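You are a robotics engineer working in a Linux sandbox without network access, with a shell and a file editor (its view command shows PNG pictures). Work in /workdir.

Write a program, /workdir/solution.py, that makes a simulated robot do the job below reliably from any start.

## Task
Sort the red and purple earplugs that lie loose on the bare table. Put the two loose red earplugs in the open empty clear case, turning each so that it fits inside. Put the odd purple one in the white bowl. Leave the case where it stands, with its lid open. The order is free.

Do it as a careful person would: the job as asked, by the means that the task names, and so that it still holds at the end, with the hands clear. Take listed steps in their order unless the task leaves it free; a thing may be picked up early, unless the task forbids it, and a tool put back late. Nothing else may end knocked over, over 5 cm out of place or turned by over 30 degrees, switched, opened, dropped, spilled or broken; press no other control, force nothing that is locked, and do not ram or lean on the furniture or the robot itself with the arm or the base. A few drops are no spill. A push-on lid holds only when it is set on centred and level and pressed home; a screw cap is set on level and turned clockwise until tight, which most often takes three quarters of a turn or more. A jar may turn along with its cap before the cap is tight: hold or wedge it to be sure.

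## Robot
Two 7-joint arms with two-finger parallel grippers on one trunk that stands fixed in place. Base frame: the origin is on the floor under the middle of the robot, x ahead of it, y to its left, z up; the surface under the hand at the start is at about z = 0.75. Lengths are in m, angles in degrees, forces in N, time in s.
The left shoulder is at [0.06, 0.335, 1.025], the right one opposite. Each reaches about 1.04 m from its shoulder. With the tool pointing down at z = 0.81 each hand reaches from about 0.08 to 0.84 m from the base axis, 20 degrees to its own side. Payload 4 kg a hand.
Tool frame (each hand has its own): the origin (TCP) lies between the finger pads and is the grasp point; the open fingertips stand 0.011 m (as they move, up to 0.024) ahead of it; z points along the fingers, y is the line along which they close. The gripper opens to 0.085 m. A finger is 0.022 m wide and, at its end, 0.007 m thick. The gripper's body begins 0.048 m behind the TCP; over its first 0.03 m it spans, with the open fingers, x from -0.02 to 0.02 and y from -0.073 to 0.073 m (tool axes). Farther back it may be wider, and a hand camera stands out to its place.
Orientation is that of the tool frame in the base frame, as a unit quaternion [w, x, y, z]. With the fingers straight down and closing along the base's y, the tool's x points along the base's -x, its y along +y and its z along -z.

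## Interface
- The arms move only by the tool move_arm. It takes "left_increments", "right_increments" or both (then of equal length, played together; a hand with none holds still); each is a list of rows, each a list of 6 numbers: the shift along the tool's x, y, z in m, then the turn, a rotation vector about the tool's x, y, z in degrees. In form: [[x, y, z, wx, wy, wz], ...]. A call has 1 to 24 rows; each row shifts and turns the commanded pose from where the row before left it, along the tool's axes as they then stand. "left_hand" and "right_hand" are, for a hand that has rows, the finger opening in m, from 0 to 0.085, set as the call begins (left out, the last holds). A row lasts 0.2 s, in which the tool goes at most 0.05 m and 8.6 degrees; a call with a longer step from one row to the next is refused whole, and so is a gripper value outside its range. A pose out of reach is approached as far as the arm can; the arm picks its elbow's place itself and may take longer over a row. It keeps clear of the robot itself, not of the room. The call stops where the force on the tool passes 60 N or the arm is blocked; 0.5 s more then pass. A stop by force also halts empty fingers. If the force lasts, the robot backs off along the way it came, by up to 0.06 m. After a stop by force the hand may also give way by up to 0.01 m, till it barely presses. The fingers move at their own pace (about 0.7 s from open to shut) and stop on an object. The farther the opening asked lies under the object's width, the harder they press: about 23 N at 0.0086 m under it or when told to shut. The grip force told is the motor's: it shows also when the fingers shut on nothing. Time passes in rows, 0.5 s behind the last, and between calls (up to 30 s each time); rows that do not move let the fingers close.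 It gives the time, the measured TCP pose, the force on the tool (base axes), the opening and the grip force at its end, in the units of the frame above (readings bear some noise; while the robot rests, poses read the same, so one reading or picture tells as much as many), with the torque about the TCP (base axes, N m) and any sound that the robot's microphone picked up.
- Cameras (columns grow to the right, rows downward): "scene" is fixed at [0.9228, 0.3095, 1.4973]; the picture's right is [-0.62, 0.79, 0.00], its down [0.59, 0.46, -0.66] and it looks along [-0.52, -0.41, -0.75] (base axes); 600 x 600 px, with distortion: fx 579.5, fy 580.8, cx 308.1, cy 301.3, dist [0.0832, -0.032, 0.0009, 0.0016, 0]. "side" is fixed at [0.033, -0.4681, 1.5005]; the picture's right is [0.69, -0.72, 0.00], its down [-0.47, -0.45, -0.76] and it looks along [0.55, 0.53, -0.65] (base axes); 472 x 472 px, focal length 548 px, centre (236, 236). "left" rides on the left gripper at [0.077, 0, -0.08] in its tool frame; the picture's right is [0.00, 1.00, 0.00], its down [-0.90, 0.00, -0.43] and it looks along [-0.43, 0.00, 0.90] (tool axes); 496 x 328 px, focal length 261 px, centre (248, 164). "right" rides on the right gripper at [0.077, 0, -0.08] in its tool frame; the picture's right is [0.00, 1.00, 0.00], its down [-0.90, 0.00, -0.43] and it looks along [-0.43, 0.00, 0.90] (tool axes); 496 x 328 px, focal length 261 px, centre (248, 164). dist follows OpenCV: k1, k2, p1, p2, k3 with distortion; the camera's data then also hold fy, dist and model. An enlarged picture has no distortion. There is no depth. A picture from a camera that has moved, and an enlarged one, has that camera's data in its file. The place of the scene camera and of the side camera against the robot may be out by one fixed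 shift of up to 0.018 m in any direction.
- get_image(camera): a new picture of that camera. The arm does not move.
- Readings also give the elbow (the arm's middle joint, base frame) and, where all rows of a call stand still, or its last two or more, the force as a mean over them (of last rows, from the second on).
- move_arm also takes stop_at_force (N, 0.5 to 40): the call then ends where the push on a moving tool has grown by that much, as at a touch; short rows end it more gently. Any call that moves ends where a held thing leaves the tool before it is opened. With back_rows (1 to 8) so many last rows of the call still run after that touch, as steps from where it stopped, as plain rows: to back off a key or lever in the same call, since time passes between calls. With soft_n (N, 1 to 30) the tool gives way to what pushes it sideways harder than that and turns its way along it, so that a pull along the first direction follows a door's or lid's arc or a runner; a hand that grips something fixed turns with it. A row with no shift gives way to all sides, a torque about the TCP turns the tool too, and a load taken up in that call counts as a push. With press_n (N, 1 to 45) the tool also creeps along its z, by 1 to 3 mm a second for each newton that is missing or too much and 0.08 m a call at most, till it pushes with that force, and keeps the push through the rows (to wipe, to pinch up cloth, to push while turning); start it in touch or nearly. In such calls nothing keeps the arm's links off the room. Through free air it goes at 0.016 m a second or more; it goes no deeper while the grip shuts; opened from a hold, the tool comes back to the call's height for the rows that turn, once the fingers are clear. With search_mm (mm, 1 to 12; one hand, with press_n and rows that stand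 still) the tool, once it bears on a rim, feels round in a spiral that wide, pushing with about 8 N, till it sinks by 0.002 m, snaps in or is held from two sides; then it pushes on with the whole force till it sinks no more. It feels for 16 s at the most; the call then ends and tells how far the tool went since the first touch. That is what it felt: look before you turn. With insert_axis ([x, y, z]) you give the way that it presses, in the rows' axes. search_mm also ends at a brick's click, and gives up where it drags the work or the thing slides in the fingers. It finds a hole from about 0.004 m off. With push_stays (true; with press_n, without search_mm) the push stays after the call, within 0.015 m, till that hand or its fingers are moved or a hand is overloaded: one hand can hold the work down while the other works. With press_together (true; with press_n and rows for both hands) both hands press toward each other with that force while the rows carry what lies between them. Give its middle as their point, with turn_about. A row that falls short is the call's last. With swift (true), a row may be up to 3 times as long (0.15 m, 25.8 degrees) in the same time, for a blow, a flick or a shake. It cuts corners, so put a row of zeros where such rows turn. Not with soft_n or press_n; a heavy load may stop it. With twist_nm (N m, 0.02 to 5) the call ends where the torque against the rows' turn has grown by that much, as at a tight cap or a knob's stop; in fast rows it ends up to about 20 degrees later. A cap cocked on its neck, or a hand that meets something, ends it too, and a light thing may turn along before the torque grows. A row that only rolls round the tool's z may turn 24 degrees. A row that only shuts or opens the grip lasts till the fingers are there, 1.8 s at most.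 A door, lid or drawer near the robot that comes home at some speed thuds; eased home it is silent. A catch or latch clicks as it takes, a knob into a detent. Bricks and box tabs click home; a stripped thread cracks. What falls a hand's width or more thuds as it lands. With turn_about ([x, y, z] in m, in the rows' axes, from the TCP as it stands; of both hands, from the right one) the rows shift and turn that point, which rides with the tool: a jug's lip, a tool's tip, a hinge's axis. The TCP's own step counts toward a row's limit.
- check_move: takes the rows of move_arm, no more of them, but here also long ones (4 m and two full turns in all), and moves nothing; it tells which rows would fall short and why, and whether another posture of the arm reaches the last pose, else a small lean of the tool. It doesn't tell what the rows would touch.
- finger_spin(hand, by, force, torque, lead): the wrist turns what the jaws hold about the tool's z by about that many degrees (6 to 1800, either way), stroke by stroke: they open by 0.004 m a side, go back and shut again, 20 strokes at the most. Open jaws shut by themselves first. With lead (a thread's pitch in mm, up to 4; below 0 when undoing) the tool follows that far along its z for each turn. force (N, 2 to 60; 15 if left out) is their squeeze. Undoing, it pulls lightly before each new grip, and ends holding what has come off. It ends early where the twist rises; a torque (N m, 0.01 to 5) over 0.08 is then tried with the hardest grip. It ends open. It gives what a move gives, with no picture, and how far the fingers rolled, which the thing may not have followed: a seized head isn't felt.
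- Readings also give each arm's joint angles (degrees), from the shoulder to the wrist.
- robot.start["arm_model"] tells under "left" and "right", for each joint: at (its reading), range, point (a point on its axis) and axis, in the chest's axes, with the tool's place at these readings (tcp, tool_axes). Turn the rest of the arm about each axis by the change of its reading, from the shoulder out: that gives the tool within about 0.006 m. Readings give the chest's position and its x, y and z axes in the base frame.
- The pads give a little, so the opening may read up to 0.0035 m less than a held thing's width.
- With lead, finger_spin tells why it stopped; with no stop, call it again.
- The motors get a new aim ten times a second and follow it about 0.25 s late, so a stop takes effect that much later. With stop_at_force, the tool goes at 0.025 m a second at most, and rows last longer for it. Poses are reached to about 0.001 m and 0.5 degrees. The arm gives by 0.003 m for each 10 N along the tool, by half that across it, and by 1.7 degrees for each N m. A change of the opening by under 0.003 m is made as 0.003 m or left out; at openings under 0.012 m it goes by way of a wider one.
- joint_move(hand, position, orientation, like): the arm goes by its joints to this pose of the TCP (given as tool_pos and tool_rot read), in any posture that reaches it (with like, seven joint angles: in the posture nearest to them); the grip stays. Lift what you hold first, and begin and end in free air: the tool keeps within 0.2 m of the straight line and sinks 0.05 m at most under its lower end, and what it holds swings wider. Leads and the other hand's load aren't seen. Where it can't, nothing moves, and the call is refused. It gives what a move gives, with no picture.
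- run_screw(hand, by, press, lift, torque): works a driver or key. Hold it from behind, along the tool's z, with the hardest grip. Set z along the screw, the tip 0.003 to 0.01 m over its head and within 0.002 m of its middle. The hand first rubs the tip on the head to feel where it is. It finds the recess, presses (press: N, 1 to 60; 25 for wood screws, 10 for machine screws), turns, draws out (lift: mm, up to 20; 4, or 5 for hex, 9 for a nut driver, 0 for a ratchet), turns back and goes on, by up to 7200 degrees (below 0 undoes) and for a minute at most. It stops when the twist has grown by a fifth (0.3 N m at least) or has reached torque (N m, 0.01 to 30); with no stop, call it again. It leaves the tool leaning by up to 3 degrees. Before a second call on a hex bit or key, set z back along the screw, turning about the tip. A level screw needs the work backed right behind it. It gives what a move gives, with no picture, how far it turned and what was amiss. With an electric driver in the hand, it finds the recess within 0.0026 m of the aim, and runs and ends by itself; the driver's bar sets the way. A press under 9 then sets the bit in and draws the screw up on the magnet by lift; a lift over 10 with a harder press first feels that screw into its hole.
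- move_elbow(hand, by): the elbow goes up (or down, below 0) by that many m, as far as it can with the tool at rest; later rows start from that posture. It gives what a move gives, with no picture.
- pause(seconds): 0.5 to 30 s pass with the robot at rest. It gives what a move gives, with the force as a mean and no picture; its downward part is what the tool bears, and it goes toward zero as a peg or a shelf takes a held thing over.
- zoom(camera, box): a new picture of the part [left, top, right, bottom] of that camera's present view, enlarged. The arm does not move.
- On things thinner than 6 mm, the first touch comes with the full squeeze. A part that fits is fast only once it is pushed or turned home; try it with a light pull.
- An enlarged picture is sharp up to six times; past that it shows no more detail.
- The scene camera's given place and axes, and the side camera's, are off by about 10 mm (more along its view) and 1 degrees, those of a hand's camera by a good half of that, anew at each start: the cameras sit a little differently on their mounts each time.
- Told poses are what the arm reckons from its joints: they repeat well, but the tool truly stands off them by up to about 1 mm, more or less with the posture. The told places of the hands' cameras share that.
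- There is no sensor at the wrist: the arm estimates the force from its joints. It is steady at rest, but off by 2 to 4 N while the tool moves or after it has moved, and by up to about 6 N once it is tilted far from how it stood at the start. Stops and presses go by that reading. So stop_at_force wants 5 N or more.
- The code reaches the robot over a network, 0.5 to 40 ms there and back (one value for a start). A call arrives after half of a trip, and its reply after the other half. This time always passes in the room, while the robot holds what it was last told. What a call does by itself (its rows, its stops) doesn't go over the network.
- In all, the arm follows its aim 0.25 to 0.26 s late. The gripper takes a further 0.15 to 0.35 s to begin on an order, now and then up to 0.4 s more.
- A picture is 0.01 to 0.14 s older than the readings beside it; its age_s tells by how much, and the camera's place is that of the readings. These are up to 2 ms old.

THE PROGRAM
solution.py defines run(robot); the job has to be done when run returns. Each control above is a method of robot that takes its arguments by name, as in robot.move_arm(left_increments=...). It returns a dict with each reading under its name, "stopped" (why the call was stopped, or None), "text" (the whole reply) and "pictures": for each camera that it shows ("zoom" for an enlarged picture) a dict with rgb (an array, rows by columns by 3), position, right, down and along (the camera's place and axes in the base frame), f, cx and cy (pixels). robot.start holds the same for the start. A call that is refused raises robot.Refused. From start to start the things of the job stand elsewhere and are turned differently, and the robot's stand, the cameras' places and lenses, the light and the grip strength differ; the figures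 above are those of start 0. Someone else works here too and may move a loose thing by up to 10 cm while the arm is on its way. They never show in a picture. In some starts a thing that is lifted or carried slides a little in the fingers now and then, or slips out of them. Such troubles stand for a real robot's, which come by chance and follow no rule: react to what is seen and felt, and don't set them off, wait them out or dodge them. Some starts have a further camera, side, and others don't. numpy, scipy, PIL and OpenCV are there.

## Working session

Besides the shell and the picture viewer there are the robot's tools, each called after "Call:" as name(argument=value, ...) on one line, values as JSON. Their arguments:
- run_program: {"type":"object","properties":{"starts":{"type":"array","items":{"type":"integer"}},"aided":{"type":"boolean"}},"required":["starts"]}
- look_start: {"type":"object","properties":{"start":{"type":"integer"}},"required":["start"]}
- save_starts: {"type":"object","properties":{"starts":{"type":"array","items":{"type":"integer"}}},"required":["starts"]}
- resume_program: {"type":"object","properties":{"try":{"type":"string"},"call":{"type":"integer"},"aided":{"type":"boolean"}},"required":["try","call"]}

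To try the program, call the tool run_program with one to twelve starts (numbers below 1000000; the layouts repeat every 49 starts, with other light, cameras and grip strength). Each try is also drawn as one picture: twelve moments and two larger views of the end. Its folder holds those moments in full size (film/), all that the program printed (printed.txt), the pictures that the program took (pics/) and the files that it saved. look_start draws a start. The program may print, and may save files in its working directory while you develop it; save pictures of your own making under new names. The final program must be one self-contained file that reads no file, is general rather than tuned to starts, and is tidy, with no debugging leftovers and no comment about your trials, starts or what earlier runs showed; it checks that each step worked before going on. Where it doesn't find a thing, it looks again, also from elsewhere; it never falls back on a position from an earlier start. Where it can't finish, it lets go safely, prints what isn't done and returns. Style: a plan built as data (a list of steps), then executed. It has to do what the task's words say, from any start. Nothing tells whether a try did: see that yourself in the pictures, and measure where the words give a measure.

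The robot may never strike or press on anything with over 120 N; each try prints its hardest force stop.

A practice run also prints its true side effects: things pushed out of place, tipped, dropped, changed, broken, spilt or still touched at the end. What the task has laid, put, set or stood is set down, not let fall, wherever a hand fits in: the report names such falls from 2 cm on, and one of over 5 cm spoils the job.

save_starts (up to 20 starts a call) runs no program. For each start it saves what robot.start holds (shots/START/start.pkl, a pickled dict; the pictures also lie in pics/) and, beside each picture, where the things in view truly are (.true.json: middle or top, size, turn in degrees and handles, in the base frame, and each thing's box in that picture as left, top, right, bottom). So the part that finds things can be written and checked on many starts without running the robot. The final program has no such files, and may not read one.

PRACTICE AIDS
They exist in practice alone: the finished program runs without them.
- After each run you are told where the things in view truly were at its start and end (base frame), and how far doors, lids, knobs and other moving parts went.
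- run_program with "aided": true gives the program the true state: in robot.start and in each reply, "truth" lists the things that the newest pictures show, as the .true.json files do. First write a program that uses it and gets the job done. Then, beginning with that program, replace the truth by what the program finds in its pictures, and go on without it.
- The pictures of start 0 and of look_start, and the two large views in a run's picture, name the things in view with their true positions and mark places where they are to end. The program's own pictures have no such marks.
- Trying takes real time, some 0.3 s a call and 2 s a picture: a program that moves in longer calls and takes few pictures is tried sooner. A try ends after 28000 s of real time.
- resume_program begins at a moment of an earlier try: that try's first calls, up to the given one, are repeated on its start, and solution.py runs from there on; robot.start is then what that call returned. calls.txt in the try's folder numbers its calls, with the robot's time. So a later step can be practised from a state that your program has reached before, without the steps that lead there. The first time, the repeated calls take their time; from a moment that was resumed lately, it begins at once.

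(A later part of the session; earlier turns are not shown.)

```bash
cd /workdir; cat -n dev/p1_see.py
```

```text
     1	"""Sort the loose earplugs: the two red ones into the open clear case, the purple one into the white bowl.
     2	
     3	The fixed cameras give a rough map of the table. The hand cameras, whose mounts are calibrated on an
     4	earplug, give the exact places just before each grip and each release. Lengths are in m, angles in degrees.
     5	"""
     6	from contextlib import suppress
     7	from copy import copy
     8	from dataclasses import dataclass, field, replace
     9	from functools import cached_property
    10	from itertools import product
    11	
    12	import cv2
    13	import numpy as np
    14	from scipy import ndimage, optimize
    15	from scipy.spatial.transform import Rotation
    16	
    17	TABLE = 0.75
    18	WORK_AREA = ((0.30, -0.55), (1.00, 0.55))
    19	
    20	PLUG_RADIUS = 0.0055
    21	PLUG_LEVEL = TABLE + PLUG_RADIUS
    22	PLUG_PROFILE = ((-0.0116, 0.0055), (-0.004, 0.0055), (0.003, 0.0052), (0.007, 0.0047),
    23	                (0.0095, 0.0037), (0.011, 0.0025), (0.0116, 0.0008))  # (along the axis, radius)
    24	OUTLINE_BLUR = 0.45  # mm by which a patch of colour spreads beyond the thing, in a picture of usual sharpness
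    25	
    26	CASE_FLOOR = TABLE + 0.0015
    27	CASE_RIM = TABLE + 0.0107
    28	CASE_HALF = 0.0165  # from the middle to the centre line of the rim
    29	CASE_WALL = 0.0015
    30	CASE_CORNER = 0.0068
    31	CASE_HINGE = 0.018
    32	LID_OPEN = 145.0
    33	PACKED_LEVEL = CASE_FLOOR + PLUG_RADIUS
    34	PACKED_TOP = PACKED_LEVEL + PLUG_RADIUS
    35	
    36	BOWL_RADIUS = 0.059
    37	BOWL_RIM = TABLE + 0.046
    38	BOWL_FLOOR = TABLE + 0.0065
    39	TRAY_RIM = TABLE + 0.022
    40	
    41	
    42	class Setback(Exception):
    43	    """A step did not work out as it should."""
    44	
    45	
    46	# ---------------------------------------------------------------- geometry
    47	
    48	def heading(angle):
    49	    return np.array([np.cos(np.radians(angle)), np.sin(np.radians(angle))])
    50	
    51	
    52	def bearing(vector):
    53	    return float(np.degrees(np.arctan2(vector[1], vector[0])))
    54	
    55	
    56	def wrap(angle, period=360.0):
    57	    return (angle + period / 2) % period - period / 2
    58	
    59	
    60	def gap(a, b):
    61	    """Distance between two points, seen from above."""
    62	    return float(np.hypot(a[0] - b[0], a[1] - b[1]))
    63	
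    64	
    65	def turn(yaw, pitch=0.0):
    66	    (cy, sy), (cp, sp) = heading(yaw), heading(pitch)
    67	    return np.array([[cy * cp, -sy, -cy * sp], [sy * cp, cy, -sy * sp], [sp, 0.0, cp]])
    68	
    69	
    70	def elevation(direction):
    71	    return float(np.degrees(np.arctan2(direction[2], np.hypot(direction[0], direction[1]))))
    72	
    73	
    74	def circle(radius, count):
    75	    return radius * heading(np.arange(count) * 360.0 / count).T
    76	
    77	
    78	def at_height(xy, z):
    79	    xy = np.asarray(xy, float)[..., :2]
    80	    return np.concatenate([xy, np.full(xy.shape[:-1] + (1,), z)], axis=-1)
    81	
    82	
    83	def rounded_square(half, corner):
    84	    """Points round a square with rounded corners, and their outward normals."""
    85	    flat = half - corner
    86	    bends = heading(np.array([15.0, 45.0, 75.0])).T
    87	    points = np.vstack([[[half, y] for y in np.linspace(-flat, flat, 7)], flat + corner * bends])
    88	    normals = np.vstack([[[1.0, 0.0]] * 7, bends])
    89	    quarters = [turn(angle)[:2, :2].T for angle in (0, 90, 180, 270)]
    90	    return np.vstack([points @ q for q in quarters]), np.vstack([normals @ q for q in quarters])
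    91	
    92	
    93	RIM_POINTS, RIM_NORMALS = rounded_square(CASE_HALF, CASE_CORNER)
    94	PLUG_POINTS = np.array([[x, *yz] for x, radius in PLUG_PROFILE for yz in circle(radius, 20)])
    95	OUTLINE_NORMALS = circle(1.0, 48)
    96	
    97	
    98	@dataclass
    99	class Plug:
   100	    colour: str
   101	    centre: np.ndarray
   102	    yaw: float
   103	    pitch: float = 0.0
   104	    bare: float = 1.0  # share of its surroundings that is bare table
   105	    vivid: float = 1.0  # share of it that shows the full colour
   106	    size: float = 1.0  # its area in the picture, in plugs
   107	
   108	    @property
   109	    def axis(self):
   110	        return turn(self.yaw, self.pitch)[:, 0]
   111	
   112	    @property
   113	    def doubt(self):
   114	        """0 for a plain plug on the bare table; over 2 for a scrap of colour or one wrapped in plastic."""
   115	        return (max(0.0, 1 - self.bare / 0.4) + 4 * max(0.0, 0.65 - self.vivid)
   116	                + 3 * max(0.0, abs(np.log(self.size / 1.1)) - 0.25))
   117	
   118	    def lying_at(self, level):
   119	        return replace(self, centre=at_height(self.centre, level), pitch=0.0)
   120	
   121	    def points(self):
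   122	        return self.centre + PLUG_POINTS @ turn(self.yaw, self.pitch).T
   123	
   124	    def spine(self):
   125	        """Points on the axis, along the thick part."""
   126	        return self.centre + np.linspace(-0.010, 0.007, 12)[:, None] * self.axis
   127	
   128	    def top(self, points, margin):
   129	        """Height of the plug under each point; 0 beside it."""
   130	        spine = self.spine()
   131	        beside = np.linalg.norm(points[:, None, :2] - spine[:, :2], axis=2)
   132	        return np.where(beside < PLUG_RADIUS + margin, spine[:, 2] + PLUG_RADIUS, 0.0).max(axis=1)
   133	
   134	
   135	@dataclass
   136	class Case:
   137	    """The open case; yaw points from its middle to the hinge."""
   138	    centre: np.ndarray
   139	    yaw: float
   140	    score: float = 0.0
   141	
   142	    def world(self, local):
   143	        return local @ turn(self.yaw).T + at_height(self.centre, 0.0)
   144	
   145	    def local(self, points):
   146	        return (points - at_height(self.centre, 0.0)) @ turn(self.yaw)
   147	
   148	    def rim(self, outward=0.0):
   149	        return self.world(at_height(RIM_POINTS + outward * RIM_NORMALS, CASE_RIM))
   150	
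   151	    def lid(self, outward=0.0):
   152	        x, y = (RIM_POINTS + outward * RIM_NORMALS).T
   153	        run, rise = heading(180.0 - LID_OPEN)
   154	        reach = CASE_HINGE - x
   155	        return self.world(np.column_stack([CASE_HINGE + run * reach, y, CASE_RIM - 0.0007 + rise * reach]))
   156	
   157	    def inward(self, point):
   158	        """The level direction that leads from the wall nearest to the point into the case."""
   159	        local = self.local(point)[:2]
   160	        core = CASE_HALF - CASE_CORNER
   161	        return at_height(heading(self.yaw + bearing(np.clip(local, -core, core) - 1.001 * local)), 0.0)
   162	
   163	    def room(self, points):
   164	        """Distance of each point from the wall's inner face, seen from above; below 0 beyond it."""
   165	        beyond = np.abs(self.local(points)[:, :2]) - (CASE_HALF - CASE_CORNER)
   166	        from_core = np.linalg.norm(np.maximum(beyond, 0.0), axis=1) + np.minimum(beyond.max(axis=1), 0.0)
   167	        return CASE_CORNER - CASE_WALL / 2 - from_core
   168	
   169	    def top(self, points, margin):
   170	        """Height of the floor, the rim or the lid under each point; 0 beside the case."""
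   171	        room = self.room(points)
   172	        box = np.select([room > margin, room > -CASE_WALL - margin], [CASE_FLOOR, CASE_RIM], 0.0)
   173	        x, y, _ = self.local(points).T
   174	        run, rise = heading(180.0 - LID_OPEN)
   175	        out = x - CASE_HINGE + margin
   176	        over_lid = (out > 0) & (out < 2 * (CASE_HINGE * run + margin)) & (np.abs(y) < CASE_HINGE + margin)
   177	        return np.where(over_lid, CASE_RIM + out * rise / run, box)
   178	
   179	    def holds(self, plug, tolerance):
   180	        """Whether the plug lies within the walls and stands no higher than one flat on the floor."""
   181	        points = plug.points()
   182	        return self.room(points).min() > -0.002 and points[:, 2].max() < PACKED_TOP + tolerance
   183	
   184	
   185	# ---------------------------------------------------------------- seeing
   186	
   187	class View:
   188	    """A picture together with the camera that took it."""
   189	
   190	    def __init__(self, picture):
   191	        self.rgb = picture.get("rgb")
   192	        self.position = np.array(picture["position"], float)
   193	        self.axes = np.array([picture["right"], picture["down"], picture["along"]], float)
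   194	        self.focal = np.array([picture["f"], picture.get("fy", picture["f"])], float)
   195	        self.middle = np.array([picture["cx"], picture["cy"]], float) - 0.5
   196	        self.distortion = np.array(picture.get("dist", np.zeros(5)), float)
   197	
   198	    def placed(self, position, axes):
   199	        view = copy(self)
   200	        view.position, view.axes = position, axes
   201	        return view
   202	
   203	    def project(self, points):
   204	        local = (np.asarray(points, float) - self.position) @ self.axes.T
   205	        plane = local[..., :2] / np.maximum(local[..., 2:], 1e-3)
   206	        if self.distortion.any():
   207	            k1, k2, p1, p2, k3 = self.distortion
   208	            x, y = plane[..., 0], plane[..., 1]
   209	            r2 = np.minimum(x * x + y * y, 1.0)
   210	            swell = 1 + r2 * (k1 + r2 * (k2 + r2 * k3))
   211	            plane = np.stack([x * swell + 2 * p1 * x * y + p2 * (r2 + 2 * x * x),
   212	                              y * swell + p1 * (r2 + 2 * y * y) + 2 * p2 * x * y], axis=-1)
   213	        return plane * self.focal + self.middle
   214	
   215	    def rays(self, pixels):
   216	        plane = (np.asarray(pixels, float).reshape(-1, 2) - self.middle) / self.focal
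   217	        if self.distortion.any():
   218	            plane = cv2.undistortPoints(plane[:, None], np.eye(3), self.distortion)[:, 0]
   219	        return at_height(plane, 1.0) @ self.axes
   220	
   221	    def ground(self, pixels, z):
   222	        """Where the rays through these pixels meet the level z."""
   223	        rays = self.rays(pixels)
   224	        return self.position + rays * (z - self.position[2]) / np.minimum(rays[:, 2:], -1e-3)
   225	
   226	    def pixel_size(self, point):
   227	        return float((np.asarray(point) - self.position) @ self.axes[2]) / self.focal[0]
   228	
   229	    def sees(self, points, margin=0.0):
   230	        pixels = self.project(points)
   231	        return np.all((pixels >= margin) & (pixels <= np.array(self.rgb.shape[1::-1]) - 1 - margin), axis=-1)
   232	
   233	    def sample(self, image, points):
   234	        """Values of an image of this view at points in space; NaN outside the picture."""
   235	        pixels = self.project(points)
   236	        return ndimage.map_coordinates(image, [pixels[..., 1], pixels[..., 0]], order=1, cval=np.nan)
   237	
   238	    @cached_property
   239	    def smooth(self):
   240	        return cv2.GaussianBlur(self.rgb.astype(np.float32), (0, 0), 0.8)
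   241	
   242	    @cached_property
   243	    def chroma(self):
   244	        """log(R/G) and log(B/G), which shade and exposure leave nearly unchanged."""
   245	        log = np.log(self.smooth + 2.0)
   246	        return log[..., 0] - log[..., 1], log[..., 2] - log[..., 1]
   247	
   248	    @cached_property
   249	    def wood(self):
   250	        """1 where the picture shows the yellow table top."""
   251	        red, blue = self.chroma
   252	        return ((blue < -0.3) & (red > -0.1) & (red < 0.45) & (self.smooth[..., 1] > 12)).astype(np.float32)
   253	
   254	    @cached_property
   255	    def bulky(self):
   256	        """1 where a wide picture shows a thing far larger than a plug, other than a glare or a mark on the table."""
   257	        solid = ndimage.binary_fill_holes((self.chroma[1] > -0.04) & (self.smooth[..., 1] < 180)).astype(np.float32)
   258	        core = cv2.erode(solid, cv2.getStructuringElement(cv2.MORPH_ELLIPSE, (41, 41)))
   259	        return cv2.dilate(core, cv2.getStructuringElement(cv2.MORPH_ELLIPSE, (55, 55))) * (1 - self.wood)
   260	
   261	    def paint(self, colour):
   262	        """Masks of the sure core and of the whole extent of things in this earplug colour."""
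   263	        red, blue = self.chroma
   264	        if colour == "red":
   265	            tint = red + 0.35 * blue
   266	            core, extent = (tint > 0.52) & (blue > -0.15), (tint > 0.36) & (blue > -0.6)
   267	        else:
   268	            tint = blue + 0.9 * red
   269	            core = (tint > 0.3) & (blue > 0.26) & (red < 0.3) & (red > -0.15)
   270	            extent = (tint > 0.15) & (blue > -0.2) & (red < 0.45) & (red > -0.15)
   271	        lit = self.smooth.max(axis=2)
   272	        return core & (lit > 14), extent & (lit > 6)
   273	
   274	    def blobs(self, colour):
   275	        """Pixel lists of the connected patches in this colour."""
   276	        core, extent = self.paint(colour)
   277	        extent = cv2.morphologyEx(extent.astype(np.uint8), cv2.MORPH_OPEN, np.ones((3, 3), np.uint8))
   278	        labels, _ = ndimage.label(extent)
   279	        found = []
   280	        for label, box in enumerate(ndimage.find_objects(labels), 1):
   281	            patch = labels[box] == label
   282	            if (patch & core[box]).sum() >= max(4, 0.12 * patch.sum()):
   283	                rows, columns = np.nonzero(ndimage.binary_fill_holes(patch))
   284	                found.append(np.column_stack([columns + box[1].start, rows + box[0].start]))
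   285	        return found
   286	
   287	
   288	def table_grid(low, high, step, z):
   289	    x, y = np.meshgrid(np.arange(low[0], high[0], step), np.arange(low[1], high[1], step))
   290	    return at_height(np.stack([x, y], axis=-1), z)
   291	
   292	
   293	def in_work_area(point):
   294	    low, high = WORK_AREA
   295	    return low[0] < point[0] < high[0] and low[1] < point[1] < high[1]
   296	
   297	
   298	def best_peaks(score, count, spacing):
   299	    peaks = np.argwhere((score == ndimage.maximum_filter(score, spacing)) & (score > 0))
   300	    return [tuple(peak) for peak in peaks[np.argsort(-score[tuple(peaks.T)])[:count]]]
   301	
   302	
   303	def rough_plug(view, pixels, colour, z):
   304	    """A patch read as one plug whose axis lies at the level z."""
   305	    spots = view.ground(pixels, z)
   306	    centre = spots.mean(axis=0)
   307	    spread = np.cov(spots[:, :2].T)
   308	    plug = Plug(colour, centre, bearing(np.linalg.eigh(spread)[1][:, 1]))
   309	    outline = cv2.convexHull(view.project(plug.points()).astype(np.float32))
   310	    plug.size = len(pixels) / max(cv2.contourArea(outline), 1.0)
   311	    around = view.sample(view.wood, at_height(centre[:2] + np.vstack([circle(r, 24) for r in (0.02, 0.026)]), z))
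   312	    plug.bare = float(np.nanmean(around)) if np.isfinite(around).any() else 0.0
   313	    plug.vivid = float(view.paint(colour)[0][pixels[:, 1], pixels[:, 0]].mean())
   314	    return plug
   315	
   316	
   317	def find_plugs(view, colour, z=PLUG_LEVEL):
   318	    """Every patch of this colour in the work area that could be a plug, with its pixels."""
   319	    found = [(rough_plug(view, pixels, colour, z), pixels) for pixels in view.blobs(colour)]
   320	    return [(plug, pixels) for plug, pixels in found if in_work_area(plug.centre) and 0.25 < plug.size < 3.2]
   321	
   322	
   323	def outline_of(view, pixels):
   324	    """Up to about 80 points on the edge of a patch, less those on the picture's border."""
   325	    mask = np.zeros(view.rgb.shape[:2], np.uint8)
   326	    mask[pixels[:, 1], pixels[:, 0]] = 1
   327	    edge = np.vstack(cv2.findContours(mask, cv2.RETR_EXTERNAL, cv2.CHAIN_APPROX_NONE)[0])[:, 0]
   328	    edge = edge[::max(1, len(edge) // 80)]
   329	    return edge[np.all((edge > 0) & (edge < np.array(mask.shape[::-1]) - 1), axis=1)].astype(float)
   330	
   331	
   332	def outline_misfit(view, edge, plugs):
   333	    """Signed distances in mm of edge points from the joint outline of the plugs."""
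   334	    distances = []
   335	    for plug in plugs:
   336	        support = (view.project(plug.points()) @ OUTLINE_NORMALS.T).max(axis=0)
   337	        distances.append((edge @ OUTLINE_NORMALS.T - support).max(axis=1) + 0.5)
   338	    return np.min(distances, axis=0) * view.pixel_size(plugs[0].centre) * 1000
   339	
   340	
   341	def fit_plugs(sightings, guesses, lying=True):
   342	    """Fit the plug shape to (view, pixels) sightings; height and pitch stay as guessed if lying.
   343	
   344	    Returns the plugs and the mean misfit of their outline in mm.
   345	    """
   346	    edges = [(view, outline_of(view, pixels)) for view, pixels in sightings]
   347	    free = 3 if lying else 5
   348	
   349	    def shaped(values, flips):
   350	        steps = np.pad(values[1:].reshape(len(guesses), free), ((0, 0), (0, 5 - free)))
   351	        return [replace(g, centre=g.centre + s[[0, 1, 3]] / 1000, yaw=g.yaw + flip + 5 * s[2],
   352	                        pitch=(-g.pitch if flip else g.pitch) + 5 * s[4])
   353	                for g, s, flip in zip(guesses, steps, flips)]
   354	
   355	    def misfit(values, flips):
   356	        plugs, blur = shaped(values, flips), OUTLINE_BLUR + 0.1 * values[0]
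   357	        return np.concatenate([outline_misfit(view, edge, plugs) - blur for view, edge in edges] + [0.03 * values])
   358	
   359	    start = np.full(1 + free * len(guesses), 0.01)
   360	    fits = [(optimize.least_squares(misfit, start, args=(flips,), loss="soft_l1", f_scale=0.3, x_scale=100.0,
   361	                                    max_nfev=30), flips) for flips in product((0, 180), repeat=len(guesses))]
   362	    fit, flips = min(fits, key=lambda pair: pair[0].cost)
   363	    return shaped(fit.x, flips), float(np.abs(fit.fun).mean())
   364	
   365	
   366	def plugs_near(views, colour, point, radius):
   367	    """The one or two plugs near the point, located in space from several pictures."""
   368	    patches = [find_plugs(view, colour, point[2]) for view in views]
   369	    seeds = [plug.centre for found in patches for plug, _ in found if gap(plug.centre, point) < radius]
   370	    if not seeds:
   371	        return []
   372	    patches = [[(plug, pixels) for plug, pixels in found if any(gap(plug.centre, seed) < 0.015 for seed in seeds)]
   373	               for found in patches]
   374	    if not all(patches):
   375	        raise Setback(f"the {colour} earplug does not show in every picture")
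   376	    sightings = [(view, np.vstack([pixels for _, pixels in found])) for view, found in zip(views, patches)]
   377	    sizes = [sum(plug.size for plug, _ in found) for found in patches]
   378	    view, pixels = sightings[int(np.argmax(sizes))]
   379	    splits = [[pixels]]
   380	    if max(sizes) > 1.55:
   381	        sides = [(pixels - pixels.mean(axis=0)) @ heading(angle) > 0 for angle in (0, 45, 90, 135)]
   382	        splits = [[pixels[side], pixels[~side]] for side in sides]
   383	    fits = [fit_plugs(sightings, [rough_plug(view, part, colour, point[2]) for part in split]) for split in splits]
   384	    plugs, misfit = fit_plugs(sightings, min(fits, key=lambda fit: fit[1])[0], lying=False)
   385	    debug("plugs", colour, np.round(sizes, 2), "misfit", round(misfit, 2), plugs, "top", [round(1000 * (q.points()[:, 2].max() - PACKED_TOP), 1) for q in plugs])
   386	    if misfit > 0.7:
   387	        raise Setback(f"the {colour} earplug does not show clearly")
   388	    return plugs
   389	
   390	
   391	def find_bowl(view, low, high):
   392	    """Middle of the likeliest bowl, be it partly out of the picture, and the share of its round rim that shows."""
   393	    step = 0.002
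   394	    grid = table_grid(np.subtract(low, 0.08), np.add(high, 0.08), step, BOWL_RIM)
   395	    red, blue = view.chroma
   396	    white = (np.abs(red + 0.08) < 0.28) & (np.abs(blue - 0.08) < 0.36) & (view.smooth[..., 1] > 16)
   397	    white = view.sample(white - np.float32(0.5), grid)
   398	    seen, white = np.isfinite(white).astype(np.float32), np.nan_to_num(white)
   399	    radius = step * np.hypot(*np.mgrid[-40:41, -40:41])
   400	
   401	    def mean(image, inner, outer):
   402	        band = ((radius >= inner) & (radius < outer)).astype(np.float32)
   403	        return cv2.filter2D(image, -1, band / band.sum(), borderType=cv2.BORDER_CONSTANT)
   404	
   405	    rings = [mean(white, middle - step / 2, middle + step / 2) for middle in BOWL_RADIUS + step * np.arange(-3, 6)]
   406	    rim = np.max([inner - outer for inner, outer in zip(rings, rings[2:])], axis=0)
   407	    filling = 0.5 + mean(white, 0.0, BOWL_RADIUS - 0.01) / np.maximum(mean(seen, 0.0, BOWL_RADIUS - 0.01), 0.2)
   408	    score = rim * filling / np.maximum(mean(seen, BOWL_RADIUS - step, BOWL_RADIUS + step), 0.6)
   409	    peak = np.unravel_index(score.argmax(), score.shape)
   410	    return at_height(grid[peak], BOWL_FLOOR), float(rim[peak])
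   411	
   412	
   413	def rim_image(view, point):
   414	    """Blueness of the picture, in which the clear plastic's edges stand out from the wood."""
   415	    blur = max(0.0004 / view.pixel_size(point), 0.3)
   416	    return cv2.GaussianBlur(np.minimum(view.chroma[1], 0.15), (0, 0), blur)
   417	
   418	
   419	def ridge(view, image, ring, width):
   420	    """How much bluer the picture is on a ring than on both sides of it; NaN outside the picture."""
   421	    inner, on, outer = view.sample(image, np.stack([ring(-width), ring(0.0), ring(width)]))
   422	    return np.clip(on - 0.5 * (inner + outer) - 0.25 * np.abs(inner - outer), -0.05, 0.3)
   423	
   424	
   425	def case_score(view, image, case, width, lid_weight):
   426	    rim, lid = (np.nan_to_num(ridge(view, image, ring, width)) for ring in (case.rim, case.lid))
   427	    weakest_side = rim.reshape(4, -1).mean(axis=1).min()
   428	    return float((0.75 * rim.mean() + 0.25 * weakest_side + lid_weight * lid.mean()) / (1 + lid_weight))
   429	
   430	
   431	def fit_case(view, guess, lid_weight=0.15, image=None):
   432	    """Move a guess onto the nearest rim in the picture; a rim with no bare table round it scores low."""
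   433	    image = rim_image(view, guess.centre) if image is None else image
   434	    narrow = max(0.0017, 1.6 * view.pixel_size(guess.centre))
   435	
   436	    def moved(values):
   437	        return Case(guess.centre + [values[0] / 1000, values[1] / 1000, 0.0], guess.yaw + 3 * values[2])
   438	
   439	    fit = optimize.minimize(lambda values: -case_score(view, image, moved(values), narrow, lid_weight),
   440	                            np.zeros(3), method="Nelder-Mead",
   441	                            options={"initial_simplex": np.vstack([np.zeros(3), np.eye(3)]),
   442	                                     "xatol": 0.05, "fatol": 1e-4})
   443	    case = moved(fit.x)
   444	    bare = float(np.nan_to_num(view.sample(view.wood, case.rim(0.012)), nan=0.5).mean())
   445	    case.score = -fit.fun * min(1.0, bare / 0.5)
   446	    return case
   447	
   448	
   449	def find_cases(view, low, high, count=6):
   450	    """Open cases in this part of the table, the likeliest first."""
   451	    step = 0.001
   452	    grid = table_grid(np.subtract(low, 0.025), np.add(high, 0.025), step, CASE_RIM)
   453	    visible = grid[view.sees(grid)]
   454	    if len(visible) < 2500:
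   455	        return []
   456	    grid = table_grid(visible.min(axis=0), visible.max(axis=0), step, CASE_RIM)
   457	    image = rim_image(view, visible.mean(axis=0))
   458	    flat = np.nan_to_num(view.sample(image, grid), nan=0.15)
   459	    lines = np.minimum(cv2.morphologyEx(flat, cv2.MORPH_TOPHAT, np.ones((7, 7), np.uint8)), 0.3)
   460	    yaws = np.arange(0.0, 90.0, 7.5)
   461	    scores = []
   462	    for yaw in yaws:
   463	        kernel = np.zeros((61, 61), np.float32)
   464	        for outward, weight in ((0.0, 1.0), (0.004, -0.6), (-0.007, -0.4)):
   465	            cells = np.round(Case(np.zeros(3), yaw).rim(outward)[:, :2] / step).astype(int) + 30
   466	            np.add.at(kernel, (cells[:, 1], cells[:, 0]), weight / len(cells))
   467	        scores.append(cv2.filter2D(lines, -1, cv2.GaussianBlur(kernel, (0, 0), 0.8)))
   468	    scores = np.array(scores)
   469	    cases = []
   470	    for peak in best_peaks(scores.max(axis=0), count, 11):
   471	        yaw = yaws[scores[(slice(None), *peak)].argmax()]
   472	        cases += [fit_case(view, Case(grid[peak], yaw + side), 1.0, image) for side in (0, 90, 180, 270)]
   473	    return sorted(cases, key=lambda case: -case.score)
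```

```bash
cd /workdir; cat -n dev/p2_hand.py; cat dev/p0_debug.py; cat dev/data.py
```

```text
     1	
     2	
     3	# ---------------------------------------------------------------- moving
     4	
     5	TIP_AHEAD = 0.0243  # of the TCP, at small openings
     6	FINGER_WIDTH = 0.022
     7	FINGER_THICKNESS = 0.007
     8	WRIST_BEHIND = 0.334  # the fingertips
     9	ARM_SPAN = 0.722  # from shoulder to wrist, with the elbow still a little bent
    10	TOUCH_FORCE = 8.0
    11	SQUEEZE = 0.007  # the opening asked for a plug that is held by its sides
    12	CLOSING_STEP = 0.0032
    13	TRAVEL_HEIGHT = TABLE + 0.06
    14	PARK = np.array([0.36, 0.48, 1.0])  # of the left hand; the right one is opposite
    15	PARK_EXIT = np.array([0.45, 0.28, 0.95])
    16	PARK_POSTURE = [-20, 10, 0, 105, 0, 65, 20]
    17	CALIBRATION_LOOKS = ((0, (0.03, 0.0, 0.16)), (0, (0.0, 0.08, 0.08)), (75, (0.05, 0.05, 0.07)), (75, (0.0, 0.0, 0.06)),
    18	                     (0, (0.0, 0.0, 0.06)), (-75, (0.0, 0.0, 0.06)), (-75, (0.05, -0.05, 0.07)))  # (yaw, offset)
    19	
    20	
    21	@dataclass
    22	class Pose:
    23	    """The point between the fingertips, the hand camera's bearing, and the fingers' lean from straight down."""
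    24	    tip: np.ndarray
    25	    yaw: float = 0.0
    26	    lean: np.ndarray = field(default_factory=lambda: np.zeros(2))
    27	
    28	    @classmethod
    29	    def from_reading(cls, position, quaternion):
    30	        axes = Rotation.from_quat(np.roll(quaternion, -1)).as_matrix()
    31	        fingers = axes[:, 2]
    32	        way, lean = bearing(fingers), 90.0 + elevation(fingers)
    33	        return cls(position + TIP_AHEAD * fingers, wrap(way + bearing(axes[:, 0] @ turn(way, lean))),
    34	                   lean * heading(way))
    35	
    36	    @classmethod
    37	    def tilted(cls, yaw, pitch, roll):
    38	        """At the origin, leaning by pitch about the line along which the fingers close and by roll across it."""
    39	        return cls(np.zeros(3), wrap(yaw), pitch * heading(yaw) + roll * heading(yaw + 90))
    40	
    41	    @cached_property
    42	    def axes(self):
    43	        way = bearing(self.lean)
    44	        return turn(way, np.hypot(*self.lean)) @ turn(self.yaw - way) * [1.0, -1.0, -1.0]
    45	
    46	    @property
    47	    def tcp(self):
    48	        return self.tip - TIP_AHEAD * self.axes[:, 2]
    49	
    50	    def world(self, local):
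    51	        return self.tip + np.asarray(local) @ self.axes.T
    52	
    53	    def local(self, points):
    54	        return (np.asarray(points) - self.tip) @ self.axes
    55	
    56	    def shifted(self, shift):
    57	        return Pose(self.tip + shift, self.yaw, self.lean)
    58	
    59	    def under(self, z):
    60	        """How far the lower corner of the fingertips lies under this height."""
    61	        return max(0.0, z - self.tip[2] + FINGER_WIDTH / 2 * np.hypot(*self.axes[:2, 2]))
    62	
    63	    def raised_to(self, z):
    64	        return self.shifted([0.0, 0.0, self.under(z)])
    65	
    66	    def backed_up_to(self, z):
    67	        return self.shifted(self.axes[:, 2] * self.under(z) / self.axes[2, 2])
    68	
    69	
    70	def rows_between(start, end, step):
    71	    """Rows for move_arm that lead straight from one pose to another."""
    72	    a, b = (np.array([*pose.tip, pose.yaw, *pose.lean]) for pose in (start, end))
    73	    count = int(np.ceil(max(np.linalg.norm((b - a)[:3]) / step, np.linalg.norm((b - a)[3:]) / 6.0, 1.0)))
    74	    poses = [Pose(values[:3], values[3], values[4:]) for values in np.linspace(a, b, count + 1)]
    75	    return [[*(p.axes.T @ (q.tcp - p.tcp)).tolist(),
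    76	             *Rotation.from_matrix(p.axes.T @ q.axes).as_rotvec(degrees=True).tolist()]
    77	            for p, q in zip(poses, poses[1:])]
    78	
    79	
    80	class Hand:
    81	    """One arm with its gripper and its camera."""
    82	
    83	    REST = [[0.0] * 6] * 2
    84	
    85	    def __init__(self, robot, name):
    86	        self.robot, self.name = robot, name
    87	        self.mirror = np.array([1.0, 1.0 if name == "left" else -1.0, 1.0])
    88	        self.reading = robot.start
    89	        self.shoulder = robot.start["chest position"] + self.mirror * [0.06, 0.333, 0.0]
    90	        self.lens = View(robot.start["pictures"][name])
    91	        self.mount = self.pose.local(self.lens.position), self.lens.axes @ self.pose.axes
    92	        self.calibrated = False
    93	        self.parked = False
    94	        self.asked = self.opening
    95	
    96	    @property
    97	    def pose(self):
    98	        return Pose.from_reading(self.reading[f"{self.name}_tool_pos"], self.reading[f"{self.name}_tool_rot"])
    99	
   100	    @property
   101	    def opening(self):
   102	        return self.reading[f"{self.name}_gripper_width"]
   103	
   104	    @property
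   105	    def holding(self):
   106	        return self.reading[f"{self.name}_grip_force"] > 1.0 or self.opening > self.asked + 0.001
   107	
   108	    def call(self, control, **arguments):
   109	        try:
   110	            reply = getattr(self.robot, control)(**arguments)
   111	        except self.robot.Refused as refusal:
   112	            raise Setback(f"{control} was refused: {refusal}") from None
   113	        self.reading = {**self.reading, **reply}
   114	        return reply
   115	
   116	    def reaches(self, pose):
   117	        return np.linalg.norm(pose.world([0.0, 0.0, -WRIST_BEHIND]) - self.shoulder) < ARM_SPAN
   118	
   119	    def leaning(self, point, pose_for):
   120	        """The first of pose_for(lean) that is in reach, as the fingers lean ever farther out toward the point."""
   121	        poses = (pose_for(lean * heading(bearing(point - self.shoulder))) for lean in range(50))
   122	        pose = next(filter(self.reaches, poses), None)
   123	        if pose is None:
   124	            raise Setback(f"the {self.name} hand cannot reach {point.round(2)}")
   125	        return pose
   126	
   127	    def aimed_at(self, point, offset, yaw=0.0, height=TRAVEL_HEIGHT):
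   128	        """The most upright pose that has the point at this offset from the fingertips."""
   129	        def pose_for(lean):
   130	            pose = Pose(point, yaw, lean)
   131	            return pose.shifted(-pose.axes @ offset).backed_up_to(height)
   132	        return self.leaning(point, pose_for)
   133	
   134	    def above(self, pose, height):
   135	        return self.leaning(pose.tip, lambda lean: Pose(pose.tip, pose.yaw, pose.lean + lean).raised_to(height))
   136	
   137	    def play(self, rows, **options):
   138	        """Run the rows; False if they were stopped."""
   139	        return not any(self.call("move_arm", **{f"{self.name}_increments": rows[first:first + 24]},
   140	                                 **options)["stopped"] for first in range(0, len(rows), 24))
   141	
   142	    def move(self, *poses, step=0.04, tolerance=0.004):
   143	        """Go through these poses and settle on the last one."""
   144	        self.parked = False
   145	        for _ in range(3):
   146	            legs = zip((self.pose, *poses), poses)
   147	            if not self.play([row for leg in legs for row in rows_between(*leg, step)] + self.REST):
   148	                raise Setback(f"the {self.name} hand was stopped: {self.reading['stopped']}")
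   149	            poses = poses[-1:]
   150	            miss = np.linalg.norm(self.pose.tip - poses[0].tip)
   151	            if miss < tolerance:
   152	                return
   153	        if miss > tolerance + 0.002:
   154	            raise Setback(f"the {self.name} hand fell {1000 * miss:.0f} mm short")
   155	
   156	    def travel(self, goal, height=TRAVEL_HEIGHT, **options):
   157	        """Go up to the height, across, and down to the goal."""
   158	        way = [self.above(pose, height) for pose in (self.pose, goal) if pose.under(height) > 0.002]
   159	        if self.parked:
   160	            way.insert(0, Pose(self.mirror * PARK_EXIT))
   161	        self.move(*way, goal, **options)
   162	
   163	    def ease_to(self, goal):
   164	        """Go gently, no farther than the first firm touch; returns how far the goal still is."""
   165	        remaining = self.pose.tip - goal.tip
   166	        near = goal.shifted(remaining * min(1.0, 0.006 / np.linalg.norm(remaining)))
   167	        for pose, step in ((near, 0.004), (goal, 0.002)):
   168	            if not self.play(rows_between(self.pose, pose, step) + self.REST, stop_at_force=TOUCH_FORCE):
   169	                break
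   170	        return float(np.linalg.norm(self.pose.tip - goal.tip))
   171	
   172	    def set_opening(self, opening):
   173	        self.asked = float(opening)
   174	        self.play(self.REST, **{f"{self.name}_hand": self.asked})
   175	
   176	    def close_on(self, width):
   177	        """Close step by step on a thing of about this width, till it is held lightly."""
   178	        for opening in (*np.arange(width - CLOSING_STEP, SQUEEZE + CLOSING_STEP, -CLOSING_STEP), SQUEEZE):
   179	            self.set_opening(opening)
   180	            debug("shut", opening, self.opening, self.reading[self.name + "_grip_force"])
   181	            if self.holding:
   182	                return
   183	
   184	    def go_to_park(self):
   185	        self.call("joint_move", hand=self.name, position=(self.mirror * PARK).tolist(),
   186	                  orientation=[0.0, 1.0, 0.0, 0.0], like=PARK_POSTURE)
   187	        self.parked = True
   188	
   189	    def withdraw(self):
   190	        if not self.parked:
   191	            self.travel(Pose(self.mirror * PARK_EXIT), tolerance=0.02)
   192	            self.go_to_park()
   193	
   194	    def mounted(self, view, pose=None, mount=None):
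   195	        pose, (place, axes) = pose or self.pose, mount or self.mount
   196	        return view.placed(pose.world(place), axes @ pose.axes.T)
   197	
   198	    def look(self):
   199	        return self.mounted(View(self.call("get_image", camera=self.name)["pictures"][self.name]))
   200	
   201	    def zoom(self, point, radius):
   202	        """An enlarged picture of what lies within the radius round the point."""
   203	        lens = self.mounted(self.lens)
   204	        whole = np.array(lens.rgb.shape[1::-1])
   205	        size = whole * np.clip(2 * radius / abs(lens.pixel_size(point)) / whole[1], 0.2, 1.0)
   206	        corner = np.clip(lens.project(point) - size / 2, 0, whole - size)
   207	        box = [int(edge) for edge in (*corner, *(corner + size))]
   208	        return self.mounted(View(self.call("zoom", camera=self.name, box=box)["pictures"]["zoom"]))
   209	
   210	    def calibrate(self, plug):
   211	        """Find out how the camera really sits, from where one plug shows as the hand moves round it."""
   212	        shots = []
   213	        for yaw, offset in CALIBRATION_LOOKS:
   214	            self.travel(self.aimed_at(plug.centre, offset, yaw))
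   215	            view = self.zoom(plug.centre, 0.045)
   216	            found = [(gap(seen.centre, plug.centre), pixels.mean(axis=0))
   217	                     for seen, pixels in find_plugs(view, plug.colour) if seen.doubt < 2]
   218	            if not found:
   219	                raise Setback(f"the {plug.colour} earplug is no longer where it was")
   220	            shots.append((view, self.pose, min(found, key=lambda pair: pair[0])[1]))
   221	
   222	        def mount_for(values):
   223	            place, axes = self.mount
   224	            return place + values[:3] / 1000, Rotation.from_rotvec(values[3:6], degrees=True).as_matrix() @ axes
   225	
   226	        def misses(values):
   227	            centre, mount = at_height(plug.centre[:2] + values[6:] / 1000, PLUG_LEVEL), mount_for(values)
   228	            views = [(self.mounted(view, pose, mount), pixel) for view, pose, pixel in shots]
   229	            return np.array([(view.project(centre) - pixel) * view.pixel_size(centre) * 1000 for view, pixel in views])
   230	
   231	        stiffness = np.array([0.02] * 3 + [0.2] * 3 + [0.0] * 2)
   232	        fit = optimize.least_squares(lambda values: np.append(misses(values), stiffness * values), np.zeros(8),
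   233	                                     loss="soft_l1", f_scale=0.3)
   234	        debug("calibration", self.name, fit.x, np.linalg.norm(misses(fit.x), axis=1))
   235	        if np.sort(np.linalg.norm(misses(fit.x), axis=1))[-2] > 0.9:
   236	            raise Setback(f"the pictures of the {plug.colour} earplug do not agree")
   237	        self.mount, self.calibrated = mount_for(fit.x), True


# ---------------------------------------------------------------- dev only
import pickle as _pickle, time as _time
np.set_printoptions(suppress=True, precision=4, linewidth=250)
_LOG = []
def _fmt(a):
    if isinstance(a, Plug): return f"Plug({a.colour[0]} {(1000*a.centre).round(1)} yaw {wrap(a.yaw):.0f} pitch {a.pitch:.0f} doubt {a.doubt:.1f})"
    if isinstance(a, Case): return f"Case({(1000*a.centre[:2]).round(1)} yaw {wrap(a.yaw):.1f} s {a.score:.3f})"
    if isinstance(a, Pose): return f"Pose({(1000*a.tip).round(1)} yaw {a.yaw:.0f} lean {np.round(a.lean)})"
    if isinstance(a, Grip): return f"Grip({_fmt(a.pose)} open {a.opening:.3f} held {_fmt(a.held)} sq {a.square} cost {a.cost:.1f})"
    if isinstance(a, (list, tuple)): return "[" + ", ".join(_fmt(x) for x in a) + "]"
    if isinstance(a, dict): return "{" + ", ".join(f"{k}: {_fmt(x)}" for k, x in a.items()) + "}"
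    if isinstance(a, np.ndarray): return str(a.round(3 if np.abs(a).max() < 1 and a.shape == (3,) else 2))
    if isinstance(a, float): return f"{a:.4g}"
    return str(a)
_ROBOT = [None, 0, 0.0, None]
def debug(*a):
    with open("log.txt", "a") as f: f.write(f"[{_ROBOT[1]} t{_ROBOT[2]:.0f} c{_time.process_time():.0f}] " + " ".join(_fmt(x) for x in a) + "\n")
def keep(tag, view, *extra):
    _LOG.append((tag, {k: getattr(view, k) for k in ("rgb", "position", "axes", "focal", "middle", "distortion")}, [dict(vars(e)) if hasattr(e, "__dict__") else e for e in extra] + [_ROBOT[3]]))
    _pickle.dump(_LOG, open("keep.pkl", "wb"))
class _Spy:
    def __init__(s, robot): s.r = robot; s.start = robot.start; s.Refused = robot.Refused; s.seen = {}
    def __getattr__(s, name):
        def call(**k):
            r = getattr(s.r, name)(**k); _ROBOT[1] += 1; _ROBOT[2] = r.get("time", _ROBOT[2]); _ROBOT[3] = r.get("truth")
            if r.get("stopped"): debug("STOPPED", name, r["stopped"])
            return r
        return call
_run, _print = run, print
def print(*a):
    debug("PRINT", *a); _print(*a)
def run(robot):
    _run(_Spy(robot))
import json,glob,os,re,numpy as np
from PIL import Image
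def truth(start):
    out={}
    for f in glob.glob(f'/workdir/shots/{start%49}/pics/*.true.json'):
        for t in json.load(open(f))['things']:
            out.setdefault(t['name'],{})[tuple(t['centre'])]=t
    return out
def bowl(start):
    return np.array(next(iter(truth(start)['bowl'])))
def pic(f):
    d=json.load(open(f[:-4]+'.json')); d['rgb']=np.array(Image.open(f).convert('RGB')); return d
def runs(lo=11,hi=999):
    for d in sorted(glob.glob('/workdir/runs/*_start*')):
        m=re.match(r'(\d+)_start(\d+)$',os.path.basename(d))
        if m and lo<=int(m[1])<=hi: yield d,int(m[2])
```

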